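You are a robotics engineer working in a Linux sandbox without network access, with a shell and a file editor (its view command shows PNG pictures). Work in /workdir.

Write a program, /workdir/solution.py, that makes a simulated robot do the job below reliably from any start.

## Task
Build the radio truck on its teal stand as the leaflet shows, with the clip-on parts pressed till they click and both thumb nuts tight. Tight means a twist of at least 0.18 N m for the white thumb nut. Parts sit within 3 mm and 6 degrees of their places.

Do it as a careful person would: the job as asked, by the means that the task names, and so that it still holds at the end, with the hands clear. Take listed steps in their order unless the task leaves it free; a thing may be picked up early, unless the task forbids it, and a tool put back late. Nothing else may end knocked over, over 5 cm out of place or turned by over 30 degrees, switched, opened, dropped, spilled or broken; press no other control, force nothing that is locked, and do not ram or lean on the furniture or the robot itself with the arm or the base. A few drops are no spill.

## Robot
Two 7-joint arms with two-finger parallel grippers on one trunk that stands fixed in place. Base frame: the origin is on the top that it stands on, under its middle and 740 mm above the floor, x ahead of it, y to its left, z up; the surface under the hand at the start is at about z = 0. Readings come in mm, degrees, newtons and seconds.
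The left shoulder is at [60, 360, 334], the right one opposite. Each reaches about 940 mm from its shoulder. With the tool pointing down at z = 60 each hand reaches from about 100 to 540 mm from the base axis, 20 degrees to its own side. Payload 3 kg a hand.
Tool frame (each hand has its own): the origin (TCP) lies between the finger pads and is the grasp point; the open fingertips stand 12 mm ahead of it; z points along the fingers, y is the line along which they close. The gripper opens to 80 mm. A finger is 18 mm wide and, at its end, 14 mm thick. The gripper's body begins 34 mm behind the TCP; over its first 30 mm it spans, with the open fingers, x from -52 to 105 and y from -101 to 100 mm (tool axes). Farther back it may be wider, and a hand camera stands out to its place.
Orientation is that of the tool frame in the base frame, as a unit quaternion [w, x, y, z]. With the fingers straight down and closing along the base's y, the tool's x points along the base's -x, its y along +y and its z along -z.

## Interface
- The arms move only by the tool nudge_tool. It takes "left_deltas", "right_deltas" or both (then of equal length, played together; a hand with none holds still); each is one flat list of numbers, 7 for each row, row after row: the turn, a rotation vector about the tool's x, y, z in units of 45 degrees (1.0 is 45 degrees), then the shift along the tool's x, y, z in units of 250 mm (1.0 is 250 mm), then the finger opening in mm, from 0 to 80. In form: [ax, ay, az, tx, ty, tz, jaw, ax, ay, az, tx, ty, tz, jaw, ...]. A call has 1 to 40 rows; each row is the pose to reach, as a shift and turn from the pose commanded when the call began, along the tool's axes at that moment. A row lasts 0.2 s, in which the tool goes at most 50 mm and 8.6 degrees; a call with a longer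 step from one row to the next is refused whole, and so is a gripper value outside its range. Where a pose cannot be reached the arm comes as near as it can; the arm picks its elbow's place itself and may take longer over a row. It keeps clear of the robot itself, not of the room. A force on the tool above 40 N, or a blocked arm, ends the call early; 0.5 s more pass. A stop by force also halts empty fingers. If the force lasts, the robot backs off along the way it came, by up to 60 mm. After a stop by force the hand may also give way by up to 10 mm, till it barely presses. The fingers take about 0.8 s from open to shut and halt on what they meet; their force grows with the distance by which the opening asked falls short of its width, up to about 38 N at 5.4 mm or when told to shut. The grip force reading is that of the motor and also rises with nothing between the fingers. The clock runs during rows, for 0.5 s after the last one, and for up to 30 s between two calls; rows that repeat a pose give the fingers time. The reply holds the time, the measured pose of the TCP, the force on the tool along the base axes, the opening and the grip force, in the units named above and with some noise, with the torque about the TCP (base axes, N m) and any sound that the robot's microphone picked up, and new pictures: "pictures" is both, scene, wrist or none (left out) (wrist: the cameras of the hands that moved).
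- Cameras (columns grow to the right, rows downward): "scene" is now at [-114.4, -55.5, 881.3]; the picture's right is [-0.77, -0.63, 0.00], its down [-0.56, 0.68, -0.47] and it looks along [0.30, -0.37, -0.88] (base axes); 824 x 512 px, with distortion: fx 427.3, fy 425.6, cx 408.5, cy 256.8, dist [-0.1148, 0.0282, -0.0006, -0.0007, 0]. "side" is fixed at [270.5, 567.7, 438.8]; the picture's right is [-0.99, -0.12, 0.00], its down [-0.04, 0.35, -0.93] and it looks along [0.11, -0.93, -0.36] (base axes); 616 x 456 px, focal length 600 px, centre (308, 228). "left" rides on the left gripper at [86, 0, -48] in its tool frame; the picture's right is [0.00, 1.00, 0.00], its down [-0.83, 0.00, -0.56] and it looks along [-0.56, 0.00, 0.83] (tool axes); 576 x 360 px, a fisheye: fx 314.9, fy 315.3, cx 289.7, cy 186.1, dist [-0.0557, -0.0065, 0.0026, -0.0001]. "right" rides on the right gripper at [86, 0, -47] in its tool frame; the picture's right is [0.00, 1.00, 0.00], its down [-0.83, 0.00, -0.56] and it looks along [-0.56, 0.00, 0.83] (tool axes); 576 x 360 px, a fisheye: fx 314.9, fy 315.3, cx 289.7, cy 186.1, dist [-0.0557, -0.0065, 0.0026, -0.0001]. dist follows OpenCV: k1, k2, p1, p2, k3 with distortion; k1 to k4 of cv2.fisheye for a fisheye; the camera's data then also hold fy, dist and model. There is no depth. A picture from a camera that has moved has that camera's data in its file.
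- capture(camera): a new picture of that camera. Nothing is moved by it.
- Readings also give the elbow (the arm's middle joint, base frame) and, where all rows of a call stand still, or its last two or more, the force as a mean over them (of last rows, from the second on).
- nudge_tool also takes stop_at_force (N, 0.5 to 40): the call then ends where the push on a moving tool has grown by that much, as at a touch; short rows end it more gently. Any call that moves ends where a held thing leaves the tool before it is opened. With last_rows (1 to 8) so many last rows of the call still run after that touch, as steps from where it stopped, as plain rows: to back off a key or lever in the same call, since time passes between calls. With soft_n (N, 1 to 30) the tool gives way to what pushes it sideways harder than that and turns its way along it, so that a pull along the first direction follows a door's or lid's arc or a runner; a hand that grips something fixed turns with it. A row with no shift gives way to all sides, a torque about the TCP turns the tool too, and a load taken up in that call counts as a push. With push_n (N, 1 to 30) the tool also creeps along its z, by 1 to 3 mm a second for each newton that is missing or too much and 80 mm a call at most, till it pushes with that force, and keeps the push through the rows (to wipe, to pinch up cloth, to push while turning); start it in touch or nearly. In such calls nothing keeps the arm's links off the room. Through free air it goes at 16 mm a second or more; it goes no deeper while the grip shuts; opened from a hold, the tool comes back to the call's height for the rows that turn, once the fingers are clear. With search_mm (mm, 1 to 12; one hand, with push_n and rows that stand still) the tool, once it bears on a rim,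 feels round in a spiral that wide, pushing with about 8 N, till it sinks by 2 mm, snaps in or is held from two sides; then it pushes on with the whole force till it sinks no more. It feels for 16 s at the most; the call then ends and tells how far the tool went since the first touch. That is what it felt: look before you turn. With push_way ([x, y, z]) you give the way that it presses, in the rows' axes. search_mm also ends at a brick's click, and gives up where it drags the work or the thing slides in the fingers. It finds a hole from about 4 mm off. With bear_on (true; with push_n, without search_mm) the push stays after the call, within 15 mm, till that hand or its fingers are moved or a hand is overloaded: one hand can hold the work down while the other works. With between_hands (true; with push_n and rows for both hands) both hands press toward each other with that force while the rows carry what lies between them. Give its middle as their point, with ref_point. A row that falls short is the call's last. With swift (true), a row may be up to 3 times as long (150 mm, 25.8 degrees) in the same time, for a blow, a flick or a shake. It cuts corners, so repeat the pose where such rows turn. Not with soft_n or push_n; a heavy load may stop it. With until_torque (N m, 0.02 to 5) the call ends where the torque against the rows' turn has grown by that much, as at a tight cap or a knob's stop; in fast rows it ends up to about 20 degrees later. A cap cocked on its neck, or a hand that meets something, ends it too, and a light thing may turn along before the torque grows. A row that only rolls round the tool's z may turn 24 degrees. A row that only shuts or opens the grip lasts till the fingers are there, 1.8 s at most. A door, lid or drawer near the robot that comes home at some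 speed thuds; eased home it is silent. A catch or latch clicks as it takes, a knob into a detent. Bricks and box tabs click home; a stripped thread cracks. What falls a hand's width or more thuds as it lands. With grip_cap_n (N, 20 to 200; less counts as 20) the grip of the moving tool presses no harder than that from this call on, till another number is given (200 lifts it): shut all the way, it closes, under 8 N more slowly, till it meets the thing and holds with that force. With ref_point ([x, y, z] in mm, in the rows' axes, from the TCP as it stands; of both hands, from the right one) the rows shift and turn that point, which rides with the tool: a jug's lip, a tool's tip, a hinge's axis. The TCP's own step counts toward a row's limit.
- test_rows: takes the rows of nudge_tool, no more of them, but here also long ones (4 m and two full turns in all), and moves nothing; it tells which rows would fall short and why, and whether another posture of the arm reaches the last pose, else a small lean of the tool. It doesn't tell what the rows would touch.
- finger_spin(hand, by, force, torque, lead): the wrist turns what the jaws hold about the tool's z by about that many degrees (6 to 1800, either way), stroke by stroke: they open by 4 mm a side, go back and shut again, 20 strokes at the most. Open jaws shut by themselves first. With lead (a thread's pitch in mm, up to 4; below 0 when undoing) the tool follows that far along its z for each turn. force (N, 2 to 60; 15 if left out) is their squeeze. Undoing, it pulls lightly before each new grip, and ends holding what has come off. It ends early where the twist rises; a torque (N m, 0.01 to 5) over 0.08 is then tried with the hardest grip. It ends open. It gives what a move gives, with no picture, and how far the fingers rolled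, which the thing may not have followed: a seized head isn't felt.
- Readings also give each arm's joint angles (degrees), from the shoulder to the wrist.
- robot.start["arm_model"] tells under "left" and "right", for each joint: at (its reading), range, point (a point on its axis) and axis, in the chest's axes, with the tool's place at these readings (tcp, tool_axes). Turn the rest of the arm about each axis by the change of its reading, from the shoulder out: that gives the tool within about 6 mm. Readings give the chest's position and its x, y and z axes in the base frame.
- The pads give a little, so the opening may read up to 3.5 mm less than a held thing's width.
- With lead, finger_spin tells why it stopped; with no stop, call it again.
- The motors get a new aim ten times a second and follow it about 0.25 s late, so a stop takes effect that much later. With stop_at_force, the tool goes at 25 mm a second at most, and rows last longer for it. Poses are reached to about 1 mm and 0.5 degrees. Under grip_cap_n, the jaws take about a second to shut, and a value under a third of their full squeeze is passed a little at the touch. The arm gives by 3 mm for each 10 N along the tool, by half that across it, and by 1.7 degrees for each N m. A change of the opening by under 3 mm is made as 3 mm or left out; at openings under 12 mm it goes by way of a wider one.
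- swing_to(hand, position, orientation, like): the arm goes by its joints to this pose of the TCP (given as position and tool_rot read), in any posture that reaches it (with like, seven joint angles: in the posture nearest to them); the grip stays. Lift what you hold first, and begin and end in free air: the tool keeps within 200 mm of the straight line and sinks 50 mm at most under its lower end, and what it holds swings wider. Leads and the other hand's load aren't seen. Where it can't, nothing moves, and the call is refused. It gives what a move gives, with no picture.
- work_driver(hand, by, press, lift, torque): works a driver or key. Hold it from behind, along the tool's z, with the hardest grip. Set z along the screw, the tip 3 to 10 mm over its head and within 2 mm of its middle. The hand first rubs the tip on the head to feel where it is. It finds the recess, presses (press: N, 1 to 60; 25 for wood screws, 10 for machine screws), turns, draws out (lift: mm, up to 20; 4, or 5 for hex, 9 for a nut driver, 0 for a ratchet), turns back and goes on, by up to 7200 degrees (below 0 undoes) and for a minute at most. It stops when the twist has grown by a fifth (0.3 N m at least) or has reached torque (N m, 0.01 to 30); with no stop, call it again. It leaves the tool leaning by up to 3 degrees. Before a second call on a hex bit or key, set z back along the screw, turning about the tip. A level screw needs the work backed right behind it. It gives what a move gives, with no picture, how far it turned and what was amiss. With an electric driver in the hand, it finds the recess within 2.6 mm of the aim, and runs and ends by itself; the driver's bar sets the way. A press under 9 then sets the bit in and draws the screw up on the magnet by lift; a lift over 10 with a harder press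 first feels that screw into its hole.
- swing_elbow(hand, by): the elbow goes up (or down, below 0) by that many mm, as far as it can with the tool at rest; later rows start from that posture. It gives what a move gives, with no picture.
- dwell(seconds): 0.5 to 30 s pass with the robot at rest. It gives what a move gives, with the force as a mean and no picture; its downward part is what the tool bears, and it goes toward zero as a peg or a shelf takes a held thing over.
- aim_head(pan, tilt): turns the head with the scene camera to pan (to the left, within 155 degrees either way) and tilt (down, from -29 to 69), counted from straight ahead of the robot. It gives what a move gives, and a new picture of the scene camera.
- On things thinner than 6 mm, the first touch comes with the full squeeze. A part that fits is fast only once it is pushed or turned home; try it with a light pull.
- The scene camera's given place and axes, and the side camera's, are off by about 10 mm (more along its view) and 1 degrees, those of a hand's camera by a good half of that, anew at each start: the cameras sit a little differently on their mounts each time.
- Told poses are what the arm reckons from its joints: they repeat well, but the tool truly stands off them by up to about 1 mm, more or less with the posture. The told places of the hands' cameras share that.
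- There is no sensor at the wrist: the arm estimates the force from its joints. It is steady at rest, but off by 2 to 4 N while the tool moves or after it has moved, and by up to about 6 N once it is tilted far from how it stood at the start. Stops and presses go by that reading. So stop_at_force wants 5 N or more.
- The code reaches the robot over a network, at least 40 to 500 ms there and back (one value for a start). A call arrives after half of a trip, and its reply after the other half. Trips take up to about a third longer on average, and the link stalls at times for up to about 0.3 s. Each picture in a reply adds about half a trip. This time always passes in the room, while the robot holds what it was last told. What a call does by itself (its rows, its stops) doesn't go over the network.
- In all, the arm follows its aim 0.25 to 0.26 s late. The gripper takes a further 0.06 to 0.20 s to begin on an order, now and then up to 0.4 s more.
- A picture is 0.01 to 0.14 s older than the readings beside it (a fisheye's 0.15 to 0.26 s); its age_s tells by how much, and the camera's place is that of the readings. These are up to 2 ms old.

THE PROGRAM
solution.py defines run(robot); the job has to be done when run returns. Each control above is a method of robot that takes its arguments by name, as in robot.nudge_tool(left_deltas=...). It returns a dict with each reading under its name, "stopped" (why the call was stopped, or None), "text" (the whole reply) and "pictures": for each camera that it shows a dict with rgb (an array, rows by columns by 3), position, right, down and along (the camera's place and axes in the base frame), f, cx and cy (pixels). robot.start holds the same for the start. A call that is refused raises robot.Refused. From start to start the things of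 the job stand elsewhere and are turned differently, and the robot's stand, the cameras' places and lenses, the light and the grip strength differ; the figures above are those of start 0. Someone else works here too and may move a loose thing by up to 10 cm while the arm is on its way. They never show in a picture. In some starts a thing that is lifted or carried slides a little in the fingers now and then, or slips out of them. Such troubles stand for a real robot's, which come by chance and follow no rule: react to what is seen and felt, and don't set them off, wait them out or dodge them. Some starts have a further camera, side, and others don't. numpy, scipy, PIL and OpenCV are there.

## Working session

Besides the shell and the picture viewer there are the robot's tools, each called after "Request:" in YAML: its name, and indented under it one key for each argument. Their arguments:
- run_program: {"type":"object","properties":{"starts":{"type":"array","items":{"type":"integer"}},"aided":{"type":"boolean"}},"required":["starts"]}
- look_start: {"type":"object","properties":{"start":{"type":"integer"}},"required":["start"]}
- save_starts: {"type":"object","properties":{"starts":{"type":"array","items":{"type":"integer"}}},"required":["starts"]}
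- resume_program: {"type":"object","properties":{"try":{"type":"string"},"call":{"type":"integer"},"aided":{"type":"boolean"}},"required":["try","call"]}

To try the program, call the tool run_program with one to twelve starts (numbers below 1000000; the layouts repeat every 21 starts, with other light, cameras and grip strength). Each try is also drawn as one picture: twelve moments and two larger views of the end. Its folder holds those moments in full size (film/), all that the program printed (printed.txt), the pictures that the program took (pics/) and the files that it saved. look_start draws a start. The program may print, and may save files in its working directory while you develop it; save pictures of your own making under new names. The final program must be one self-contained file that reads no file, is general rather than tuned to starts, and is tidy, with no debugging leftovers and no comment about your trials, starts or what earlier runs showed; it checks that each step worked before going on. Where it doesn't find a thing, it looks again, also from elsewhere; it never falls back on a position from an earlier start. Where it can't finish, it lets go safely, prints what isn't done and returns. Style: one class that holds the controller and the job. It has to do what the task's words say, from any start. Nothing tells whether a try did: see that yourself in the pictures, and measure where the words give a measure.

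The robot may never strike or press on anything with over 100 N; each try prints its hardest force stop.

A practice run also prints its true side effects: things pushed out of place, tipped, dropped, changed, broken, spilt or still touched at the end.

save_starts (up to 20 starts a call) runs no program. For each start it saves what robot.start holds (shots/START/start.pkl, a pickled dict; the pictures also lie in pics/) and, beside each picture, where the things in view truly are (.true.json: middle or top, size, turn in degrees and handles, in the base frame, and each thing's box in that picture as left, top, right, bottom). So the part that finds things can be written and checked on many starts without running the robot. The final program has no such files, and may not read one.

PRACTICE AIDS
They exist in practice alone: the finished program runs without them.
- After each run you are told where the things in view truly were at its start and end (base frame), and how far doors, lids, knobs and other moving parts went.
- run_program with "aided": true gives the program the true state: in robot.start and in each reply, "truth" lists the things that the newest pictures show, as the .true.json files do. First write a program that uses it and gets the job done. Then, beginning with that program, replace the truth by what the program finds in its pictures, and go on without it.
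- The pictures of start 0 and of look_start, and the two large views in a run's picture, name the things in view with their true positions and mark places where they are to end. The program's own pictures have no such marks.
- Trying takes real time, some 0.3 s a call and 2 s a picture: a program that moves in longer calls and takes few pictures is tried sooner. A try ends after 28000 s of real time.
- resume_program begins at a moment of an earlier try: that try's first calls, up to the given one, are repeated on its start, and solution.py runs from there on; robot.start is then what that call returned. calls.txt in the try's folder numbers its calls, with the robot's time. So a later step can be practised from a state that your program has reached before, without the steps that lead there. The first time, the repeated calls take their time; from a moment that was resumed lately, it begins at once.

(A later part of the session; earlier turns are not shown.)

Request:
run_program:
  starts: [1]

```text
start 1: the program ran to its end; ended at 73 s after 36 calls; force stops 0; side effects: none; picture: runs/057_start1/film.png
truly, at the start (base frame, mm): truck chassis middle [195.0, -251.0, 33.0], turned 110.0 degrees; truck battery middle [469.0, 296.0, 9.0], turned -65.0 degrees; plain axle middle [124.0, 156.0, 27.0], turned -150.0 degrees; geared axle middle [359.0, 279.0, 27.0], turned -130.0 degrees; truck body middle [342.0, -358.0, 18.0], turned 83.0 degrees; spare wheel middle [403.0, 153.0, 9.0], turned -148.0 degrees; truck motor middle [425.0, 62.0, 10.0], turned 23.0 degrees; radio receiver middle [214.0, 17.0, 8.0], turned 114.0 degrees; truck bumper middle [328.0, -166.0, 7.0], turned -1.0 degrees; bull bar middle [434.0, -66.0, 13.0],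 turned -112.0 degrees; white thumb nut middle [402.0, -2.0, 7.0], turned 54.0 degrees; white thumb nut middle [182.0, -33.0, 7.0], turned -31.0 degrees; truck seat middle [243.0, -70.0, 17.0], turned -95.0 degrees; roll bar middle [219.0, 302.0, 6.0], turned 157.0 degrees; truck aerial middle [469.0, 158.0, 46.0], turned -107.0 degrees; exhaust stack middle [295.0, 126.0, 7.0], turned 124.0 degrees
truly, at the end (base frame, mm): truck chassis middle [195.0, -251.0, 33.0], turned 110.0 degrees; truck battery middle [469.0, 296.0, 9.0], turned -65.0 degrees; plain axle middle [124.0, 156.0, 27.0], turned -150.0 degrees; geared axle middle [359.0, 279.0, 27.0], turned -130.0 degrees; truck body middle [342.0, -358.0, 18.0], turned 83.0 degrees; spare wheel middle [403.0, 153.0, 9.0], turned -148.0 degrees; truck motor middle [425.0, 62.0, 10.0], turned 23.0 degrees; radio receiver middle [214.0, 17.0, 8.0], turned 114.0 degrees; truck bumper middle [328.0, -166.0, 7.0], turned -1.0 degrees; bull bar middle [434.0, -66.0, 13.0], turned -112.0 degrees; white thumb nut middle [402.0, -2.0, 7.0], turned 54.0 degrees; white thumb nut middle [182.0, -33.0, 7.0], turned -31.0 degrees; truck seat middle [243.0, -70.0, 17.0], turned -95.0 degrees; roll bar middle [219.0, 302.0, 6.0], turned 157.0 degrees; truck aerial middle [469.0, 158.0, 46.0], turned -107.0 degrees; exhaust stack middle [295.0, 126.0, 7.0], turned 124.0 degrees
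(60, -360) 113 17 45 0 no posture
(60, -360) 70 17 45 0 right cam out first short at r= 106 right hand would fall short: row 32, 33, 34, 35, 36, 37, 38, 39 (row 32: the arm would meet the robot's body; 
(60, -360) 70 17 30 0 left cam out first short at r= 122 left hand would fall short: row 28, 29, 30, 31, 32, 33, 34, 35, 36, 37, 38, 39 (row 28: the arm would meet the
(60, -360) 70 60 0 0 left cam out first short at r= 170 left hand would fall short: row 16, 17, 18, 19, 20, 21, 22, 23, 24, 25, 26, 27, 28, 29, 30, 31, 32, 33, 34, 35
(60, -360) 70 60 0 90 left  first short at r= 202 left hand would fall short: row 8, 9, 10, 11, 12, 13, 14, 15, 16, 17, 18, 19, 20, 21, 22, 23, 24, 25, 26, 27, 
(60, -360) 40 17 45 0 left cam out first short at r= 106 left hand would fall short: row 32, 33, 34, 35, 36, 37, 38, 39 (row 32: the arm would meet the robot's body; s
(10, 0) 0 17 45 0 left cam out first short at r= None every row is in reach
(10, 0) 0 17 0 0 left cam out first short at r= 72 left hand would fall short: row 33, 34, 35, 36, 37, 38, 39 (row 33: the arm would meet the robot's body; short
(10, 0) 0 17 0 90 left  first short at r= 120 left hand would fall short: row 21, 22, 23, 24, 25, 26, 27, 28, 29, 30, 31, 32, 33, 34, 35, 36, 37, 38, 39 (ro
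(10, 0) 0 17 0 180 left  first short at r= 128 left hand would fall short: row 19, 20, 21, 22, 23, 24, 25, 26, 27, 28, 29, 30, 31, 32, 33, 34, 35, 36, 37, 38
(10, 0) -40 17 45 0 left cam out first short at r= None every row is in reach
(10, 0) -40 17 0 0 left cam out first short at r= 72 left hand would fall short: row 33, 34, 35, 36, 37, 38, 39 (row 33: the arm would meet the robot's body; short
(10, 0) -90 17 45 0 no posture
(10, 0) -90 17 0 0 no posture
(10, 0) -90 17 0 90 no posture
(10, 0) 0 80 0 180 left  first short at r= 104 left hand would fall short: row 25, 26, 27, 28, 29, 30, 31, 32, 33, 34, 35, 36, 37, 38, 39 (row 25: the arm wo
(10, 0) 0 130 0 180 left  first short at r= 92 left hand would fall short: row 28, 29, 30, 31, 32, 33, 34, 35, 36, 37, 38, 39 (row 28: the arm would meet the
calls 36 21 s cpu 4 MB 201
```

```bash
cd /workdir && wc -l src/*.py && ls dev runs | tail -80
```

```text
   177 src/10_geo.py
   162 src/20_parts.py
   307 src/30_vision.py
   303 src/35_detect.py
   125 src/40_kin.py
   182 src/45_grip.py
   391 src/50_robot.py
   151 src/55_find.py
   171 src/60_plan.py
    99 src/70_handle.py
   210 src/75_seat.py
   120 src/80_job.py
  2398 total
t_slide.py
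t_stand.py
t_sv.py
t_v.py
t_why.py
t_x.py
wrap.py
x_probe.py
xp.py

runs:
002_start1
003_start1
004_start1
005_start1
006_start1
007_start1
008_start1
009_start1
010_start1
011_start3
012_start3
013_start3
014_start3
015_start3
016_start3
017_start3
018_start0
018_start3
019_start13
019_start16
019_start2
019_start4
019_start5
019_start6
019_start7
020_start1
021_start1
022_start1
023_start1
024_start1
025_start1
026_start1
027_start1
028_start1
029_start1
030_start1
031_start1
032_start1
033_start1
034_start1
035_start1
036_start1
037_start1
038_start1
039_start1
040_start1
041_start1
042_start1
043_start1
044_start1
045_start1
046_start1
047_start1
048_start1
049_start1
050_start1
051_start1
052_start0
052_start1
052_start2
052_start8
053_start2
054_start2
055_start2
056_start0
056_start1
056_start2
056_start8
057_start1
```

```bash
cd /workdir && cat src/10_geo.py src/20_parts.py
```

```text
"""Builds the radio truck on its stand. Lengths are in mm, angles in degrees, forces in N."""
from functools import lru_cache
from types import SimpleNamespace as Record

import cv2
import numpy as np
from numpy.linalg import inv, norm
from scipy.optimize import least_squares
from scipy.sparse.csgraph import dijkstra
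from scipy.spatial import ConvexHull, cKDTree
from scipy.spatial.distance import cdist
from scipy.spatial.transform import Rotation


# ---------------------------------------------------------------- frames and solids

def shift(x=0.0, y=0.0, z=0.0):
    frame = np.eye(4)
    frame[:3, 3] = x, y, z
    return frame


def twist(vector):
    """The frame for a shift and a rotation vector."""
    frame = shift(*vector[:3])
    frame[:3, :3] = cv2.Rodrigues(np.radians(np.array(vector[3:6], float)))[0]
    return frame


def untwist(frame):
    return np.r_[frame[:3, 3], Rotation.from_matrix(frame[:3, :3]).as_rotvec(degrees=True)]


def turn(axis, angle):
    return twist([0, 0, 0] + [angle * (name == axis) for name in "xyz"])


def moved(frame, step):
    """The frame after a shift and a turn about its own origin, both along the base axes."""
    result = twist(step) @ shift(*-frame[:3, 3]) @ frame
    result[:3, 3] += frame[:3, 3]
    return result


def apply(frame, points):
    return np.asarray(points, float) @ frame[:3, :3].T + frame[:3, 3]


def unit(vectors):
    return vectors / (norm(vectors, axis=-1, keepdims=True) + 1e-12)


def apart(one, other):
    """Distance and angle between two frames."""
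    step = untwist(inv(one) @ other)
    return norm(step[:3]), norm(step[3:])


def spiral(radius):
    """Level shifts that wind outward to the radius and end in the middle."""
    shares = np.r_[np.arange(1, 25) / 24, 0]
    return [shift(*radius * share ** 0.7 * np.array([np.cos(19 * share), np.sin(19 * share)])) for share in shares]


def box(x0, x1, y0, y1, z0, z1, colour):
    return np.array([[x, y, z] for x in (x0, x1) for y in (y0, y1) for z in (z0, z1)], float), colour


def slab(outline, y0, y1, colour):
    return np.array([[x, y, z] for x, z in outline for y in (y0, y1)], float), colour


def rod(start, end, radius, colour, end_radius=None):
    start, end = np.array(start, float), np.array(end, float)
    along = unit(end - start)
    across = unit(np.cross(along, [1, 0, 0] if abs(along[0]) < 0.9 else [0, 1, 0]))
    sides = 16 if radius < 8 else 28
    angles = (np.arange(sides) + 0.5) * 2 * np.pi / sides
    ring = np.outer(np.cos(angles), across) + np.outer(np.sin(angles), np.cross(along, across))
    ring *= 1 + 3.3 / sides ** 2
    return np.vstack([start + radius * ring, end + (end_radius or radius) * ring]), colour


def peg(x, y, z0, z1, radius, colour, end_radius=None):
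    return rod((x, y, z0), (x, y, z1), radius, colour, end_radius)


def disc(y0, y1, z, radius, colour, end_radius=None):
    return rod((0, y0, z), (0, y1, z), radius, colour, end_radius)


def thinned_points(points, spacing):
    return points[np.unique((points / spacing).round(), axis=0, return_index=True)[1]]


def make_hull(solids):
    """The face planes of a union of convex solids, and a ball round them."""
    faces = [ConvexHull(corners).equations for corners, _ in solids]
    planes = [each[np.unique(each.round(4) + 0.0, axis=0, return_index=True)[1]] for each in faces]
    corners = np.vstack([corners for corners, _ in solids])
    middle = (corners.min(0) + corners.max(0)) / 2
    return Record(planes=np.vstack(planes), first=np.cumsum([0] + [len(each) for each in planes[:-1]]), corners=corners,
                  colours=np.array([colour for _, colour in solids]), middle=middle,
                  radius=norm(corners - middle, axis=1).max())


def make_shape(solids, spacing=1.5):
    """A hull with points along its outer edges and points over its skin."""
    shape, edges, skin = make_hull(solids), [], []
    for index, (corners, _) in enumerate(solids):
        hull = ConvexHull(corners)
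        faces = hull.equations
        for face, neighbours in enumerate(hull.neighbors):
            a, b, c = corners[hull.simplices[face]]
            count = int(max(norm(b - a), norm(c - a), norm(c - b)) / 2.0) + 1
            u, v = np.nonzero(np.add.outer(np.arange(count + 1), np.arange(count + 1)) <= count)
            skin.append(a + np.outer(u / count, b - a) + np.outer(v / count, c - a))
            for opposite, other in enumerate(neighbours):
                if other > face and faces[face, :3] @ faces[other, :3] < 0.9999:
                    start, end = corners[np.delete(hull.simplices[face], opposite)]
                    count = max(1, round(norm(end - start) / spacing))
                    rest = np.r_[unit(end - start), faces[face, :3], faces[other, :3], index]
                    points = start + np.outer((np.arange(count) + 0.5) / count, end - start)
                    edges.append(np.c_[points, np.tile(rest, (count, 1))])
    edges, skin = np.vstack(edges), np.vstack(skin[::-1])
    points, left, right, owner = edges[:, :3], edges[:, 6:9], edges[:, 9:12], edges[:, 12].astype(int)
    inside = depths(shape, points)
    inside[np.arange(len(points)), owner] = 1
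    keep = inside.min(1) > -0.05
    alike = shape.colours[owner][:, None] == shape.colours
    for one, other in ((left, right), (right, left)):
        flush = ((depths(shape, points + 0.3 * other - 0.1 * one) < 0) & alike).any(1)
        keep &= ~(flush & (depths(shape, points + 0.3 * other + 0.2 * one).min(1) > 0))
    shape.edges, shape.tangents, shape.left, shape.right = points[keep], edges[keep, 3:6], left[keep], right[keep]
    shape.sharp = (shape.left * shape.right).sum(1) < 0.85
    skin = thinned_points(skin, 2.5)
    shape.skin = skin[depths(shape, skin).min(1) > -0.5]
    return shape


def depths(shape, points):
    """For each point and solid, how far the point is outside (below 0: inside)."""
    return np.maximum.reduceat(points @ shape.planes[:, :3].T + shape.planes[:, 3], shape.first, axis=1)


def cast(shape, origins, ways):
    """For each ray and solid, how far along the ray it enters and leaves."""
    slope = (ways @ shape.planes[:, :3].T).astype(np.float32)
    slope[abs(slope) < 1e-7] = 1e-7
    reach = -(np.atleast_2d(origins) @ shape.planes[:, :3].T + shape.planes[:, 3]).astype(np.float32) / slope
    return (np.maximum.reduceat(np.where(slope < 0, reach, -1e9), shape.first, axis=1),
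            np.minimum.reduceat(np.where(slope > 0, reach, 1e9), shape.first, axis=1))


def hidden(shape, frame, points, eye):
    """Which points the shape, standing at the frame, hides from the eye."""
    points, eye = apply(inv(frame), points), apply(inv(frame), eye)
    ways = unit(eye - points)
    near = np.flatnonzero(norm(np.cross(shape.middle - eye, ways), axis=1) < shape.radius)
    result = np.zeros(len(points), bool)
    if len(near):
        enter, leave = cast(shape, points[near], ways[near])
        before = enter < norm(eye - points[near], axis=1)[:, None]
        result[near] = ((leave - np.maximum(enter, 0) > 0.4) & before).any(1)
    return result


def outline(shape, frame, eye, most=700):
    """Points and directions (base frame) of the edges that the shape shows to the eye."""
    ways = apply(inv(frame), eye) - shape.edges
    left, right = (ways * shape.left).sum(1) > 0, (ways * shape.right).sum(1) > 0
    shown = np.flatnonzero((left ^ right) | (left & right & shape.sharp))
    shown = shown[np.unique(np.linspace(0, len(shown) - 1, most).astype(int))]
    points = apply(frame, shape.edges[shown])
    free = ~hidden(shape, frame, points, eye)
    return points[free], shape.tangents[shown[free]] @ frame[:3, :3].T


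# ---------------------------------------------------------------- the kit (x to the truck's front, z up)

BOTH = (-1, 1)


def stud(x, y, z):
    return peg(x, y, z, z + 3.6, 2.9, "stud")


def hoop(x, y, z0, z1, radius, colour):
    """Two legs and a top bar with rounded corners."""
    solids = [rod((x, 4 - y, z1), (x, y - 4, z1), radius, colour)]
    for s in BOTH:
        solids += [peg(x, s * y, z0, z1 - 4, radius, colour),
                   rod((x, s * (y + 0.2), z1 - 4.8), (x, s * (y - 4.8), z1 + 0.2), radius, colour)]
    return solids


def sockets(y):
    return [peg(0, s * y, -0.1, 1, 3.1, "hole") for s in BOTH]


def stand_solids():
    return ([box(-59.7, 59.7, -39.8, 39.8, 0, 5.6, "teal"), box(-41.7, 41.7, -18.8, 18.8, 5.6, 33, "teal"),
             peg(-25, 0, 33, 39.8, 4.9, "metal"), peg(25, 0, 33, 39.8, 2.9, "metal")]
            + [peg(s * 53, t * 33, 5.6, 6.6, 2.7, "metal") for s in BOTH for t in BOTH])


def chassis_solids():
    solids = [box(-117.9, 117.9, -25.9, 25.9, 0, 8, "grey"), peg(-25, 0, -0.1, 8.1, 5.3, "hole"),
              peg(25, 0, -0.1, 8.1, 3.3, "hole")]
    for s in BOTH:
        solids += [peg(s * 90, 0, 8, 64.5, 2.9, "metal"), stud(-57.6, s * 7, 8), stud(37, s * 9, 8),
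                   box(-60, 60, s * 23.1, s * 25.9, 8, 12, "grey"), box(-36, 16.5, s * 14.3, s * 17, 8, 13, "grey"),
                   box(s * 23.8 - 9.7, s * 26.3 - 9.7, -17, 17, 8, 13, "grey")]
        for t in BOTH:
            solids += [stud(s * 110, t * 12, 8)]
            solids += [box(s * 72 + u * 3.4, s * 72 + u * 12, t * 23.1, t * 25.9, 8, 27.8, "grey") for u in BOTH]
    return solids


def body_solids():
    solids = [box(-115.6, 113.4, -27.7, 27.7, 5, 13.8, "red"), box(-30.8, 32.8, -23.6, 23.6, 13.8, 15.5, "black"),
              box(41, 113.4, -27.7, 27.7, 13.8, 31, "red"), peg(-90, 0, 0, 13.9, 3.6, "hole"),
              peg(90, 0, 0, 31.1, 3.6, "hole")]
    for s in BOTH:
        solids += [stud(-48, s * 12, 13.8), stud(-9.6, s * 9, 15.5), stud(53.2, s * 16, 31)]
    return solids


def axle_solids(geared):
    solids = [disc(-27, 27, 0, 3, "metal")] + [disc(14.4, 19.2, 0, 8.5, "orange")] * geared
    for s in BOTH:
        solids += [disc(s * 35, s * 51.2, 0, 27.6, "black"), disc(s * 32.1, s * 35, 0, 23.9, "black", 27.6),
                   disc(s * 51.2, s * 54, 0, 27.6, "black", 23.9), disc(s * 31.8, s * 54.3, 0, 16.9, "yellow"),
                   disc(s * 26.8, s * 32, 0, 3.2, "yellow", 9.2)]
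    return solids


SOLIDS = {
    "stand": stand_solids(),
    "chassis": chassis_solids(),
    "motor": [box(-8.8, 8.8, -13, 13, 0, 4.8, "metal"), disc(-7.8, 11.6, 11.2, 8.4, "metal"),
              disc(-12.8, -7.8, 11.2, 8.4, "blue"), disc(12.4, 19.6, 11.2, 5.4, "brass")],
    "battery": [box(-22.6, 22.6, -13.1, 13.1, 0.4, 16.2, "green")],
    "receiver": [box(-10.8, 10.8, -15.8, 15.8, 0, 16, "blue")]
                + [box(-7.2, 7.2, y - 1.1, y + 1.1, 15, 16.2, "hole") for y in (-9, -3, 3, 9)] + sockets(9),
    "geared axle": axle_solids(True),
    "plain axle": axle_solids(False),
    "bumper": [box(-8, 8, -26, 26, 0, 12, "black"), box(-16.3, -8, -28.8, 28.8, 0, 12.6, "black")]
              + [box(-16.7, -15, s * 15.7, s * 26.3, 2.5, 9, "red") for s in BOTH] + sockets(12),
    "bull bar": [box(-8, 8, -25.9, 25.9, 0, 8, "metal"), box(8, 16.8, -28.6, 28.6, 0, 12.5, "metal")]
                + hoop(12.8, 17.1, 12.5, 35.3, 2.5, "metal") + sockets(12),
    "body": body_solids(),
    "spare wheel": [peg(0, 0, 3, 15, 26.8, "black"), peg(0, 0, 0, 3, 24, "black", 26.8),
                    peg(0, 0, 15, 17.9, 26.8, "black", 24), peg(0, 0, -0.1, 18.1, 16.4, "yellow"),
                    peg(0, 0, -0.2, 18.2, 3.6, "hole")],
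    "nut": [peg(0, 0, 0, 13.6, 12.9, "white"), peg(0, 0, -0.1, 13.7, 4.9, "brass"), peg(0, 0, -0.2, 13.8, 3.1, "hole")],
    "roll bar": [box(-8.8, 8.8, -26.8, 26.8, 0, 7.9, "black")] + hoop(0, 22, 7.9, 55, 3.3, "black") + sockets(12),
    "seat": [box(-12.9, 12.9, -16.9, 16.9, 0, 11.6, "yellow"),
             slab([(-12.5, 11.6), (-5, 11.6), (-8.8, 32), (-14.9, 32)], -16.6, 16.6, "yellow")] + sockets(9),
    "exhaust": [peg(0, 0, 0, 26.4, 7, "metal"), peg(0, 0, 26.4, 28.8, 7, "metal", 4.1), peg(0, 0, 28.8, 41.9, 4.1, "metal"),
                peg(0, 0, -0.1, 1, 3.1, "hole")],
    "aerial": [peg(0, 0, 0, 17.4, 6.9, "orange"), peg(0, 0, 17.4, 82.6, 1.3, "orange"), peg(0, 0, 82.6, 91.2, 2.9, "orange")],
    "cab": [slab([(-34.7, 0), (34.7, 0), (34.7, 22.5), (23.2, 48.3), (-34.7, 48.3)], -26.8, 26.8, "red")]
           + [stud(0, s * 15.8, 48.3) for s in BOTH],
    "beacon": [peg(0, 0, 0, 12, 7.3, "amber"), peg(0, 0, 12, 15.4, 7.3, "amber", 6)],
}


def spins(axis, count):
    return np.array([turn(axis, 360 * index / count) for index in range(count)])


def flipped(frames, flip):
    return np.concatenate([frames, frames @ flip])


SYMMETRIES = dict.fromkeys(SOLIDS, spins("z", 1))
SYMMETRIES.update(dict.fromkeys(("battery", "receiver", "roll bar"), spins("z", 2)))
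SYMMETRIES.update(dict.fromkeys(("exhaust", "aerial", "beacon"), spins("z", 24)))
SYMMETRIES.update({kind: flipped(spins("z", 24), shift(z=height) @ turn("y", 180))
                   for kind, height in (("spare wheel", 17.9), ("nut", 13.6))})
SYMMETRIES.update({"geared axle": spins("y", 24), "plain axle": flipped(spins("y", 24), turn("z", 180))})


def hand_solids(opening):
    """The fingers, the gripper's body and its camera in the tool frame."""
    solids = []
    for s in BOTH:
        y0, y1 = s * opening / 2, s * (opening / 2 + 14)
        knuckle = box(-11, 11, y0 + s * 2, y1 + s * 12, -36, -22, "")[0]
        solids += [box(-9, 9, y0, y1, -6, 12, "finger"), (np.vstack([box(-9, 9, y0, y1, -6, -5, "")[0], knuckle]), "finger")]
    return solids + [slab([(-19, -33), (19, -33), (32, -62), (32, -110), (-32, -110), (-32, -62)], -103, 103, "palm"),
                     box(-53, -28, -16, 16, -83, -41, "palm"), peg(0, 0, -260, -100, 52, "palm"),
                     slab([(71, -64), (92, -44), (113, -65), (92, -85)], -17, 17, "camera"),
                     rod((28, 0, -93), (78, 0, -71), 9, "camera")]


# The edges of a finger's dark pad that the hand's camera sees, in the tool frame with the fingers shut.
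PAD_EDGES = np.array([[(8.8, 9.5, -3), (8.8, 9.5, 9)], [(7.3, 9.05, -4.3), (-3, 8.75, -4.4)], [(8.8, 2.3, 10.7), (8.8, 8.3, 10.7)]])


def mount_solids(foot=89):
    """The fixed parts of the robot: the feet of the arms, of this radius, and the head's mast with its clamp."""
    solids = [box(-80, 105, -34, 34, 70, 115, ""), peg(10, 0, 0, 70, 48, ""), box(0, 85, -27, 27, 0, 12, ""),
              rod((-30, 0, 100), (-170, 0, 860), 40, ""),
              peg(-140, 0, 820, 980, 90, "")]
    for s in BOTH:
        solids += [peg(60, s * 360, 0, 155, foot, ""), peg(60, s * 360, 0, 35, foot + 14, ""),
                   peg(60, s * 360, 140, 290, 62, ""), slab([(-100, 0), (60, 0), (60, 140), (-100, 70)], s * 265, s * 455, "")]
    return solids


def backdrop_solids(feet, back):
    """Leaflets that lean back from their feet (x, and the span in y), with their props, and the wall at x = back."""
    return ([slab([(x, 0), (x + 165, 268), (x + 400, 268), (x + 400, 0)], y0, y1, "") for x, y0, y1 in feet]
            + [box(back, back + 900, -2000, 2000, 0, 2000, "")])


# In the leaflet's order: each part, what it goes on, and where on that.
STEPS = (("chassis", "stand", (0, 0, 34)), ("motor", "chassis", (-57.6, 0, 8)), ("battery", "chassis", (-9.7, 0, 8)),
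         ("receiver", "chassis", (37, 0, 8)), ("geared axle", "chassis", (-72, 0, 19)), ("plain axle", "chassis", (72, 0, 19)),
         ("bumper", "chassis", (-110, 0, 8)), ("bull bar", "chassis", (110, 0, 8)), ("body", "chassis", (0, 0, 22.6)),
         ("spare wheel", "body", (-90, 0, 13.8)), ("nut", "chassis", (-90, 0, 54.3)), ("nut", "chassis", (90, 0, 53.6)),
         ("roll bar", "body", (-48, 0, 14.2)), ("seat", "body", (-9.6, 0, 17)), ("exhaust", "body", (53.2, -16, 31.3)),
         ("aerial", "body", (53.2, 16, 31.3)), ("cab", "body", (1, 0, 13.8)), ("beacon", "cab", (0, -15.8, 48.5)),
         ("beacon", "cab", (0, 15.8, 48.5)))
CLIPPED = ("motor", "receiver", "bumper", "bull bar", "roll bar", "seat", "exhaust", "aerial", "cab", "beacon")
# How high a part stands over its seat while it rests on top of the studs.
STUD = 3.7
# The pitch of the posts' thread, and how far above its seat a nut begins on it.
PITCH, THREAD = 1.0, 6.0
# How far above its seat a part first meets what it goes on; studs stand 4 mm high.
ENTRIES = {"chassis": 7, "battery": 6, "geared axle": 12, "plain axle": 12, "body": 37, "spare wheel": 28, "nut": 11}
# Parts that hide their seat from the hand's camera.
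HIDING = ("chassis", "body", "spare wheel", "nut", "cab")
# Parts far out on the chassis, which tips off its stand unless its other end is held down while they are pressed.
OUTBOARD = ("motor", "bumper", "bull bar")
# Parts that would fall off if they were let go before they click.
OVERHANGING = ("bull bar",)
```

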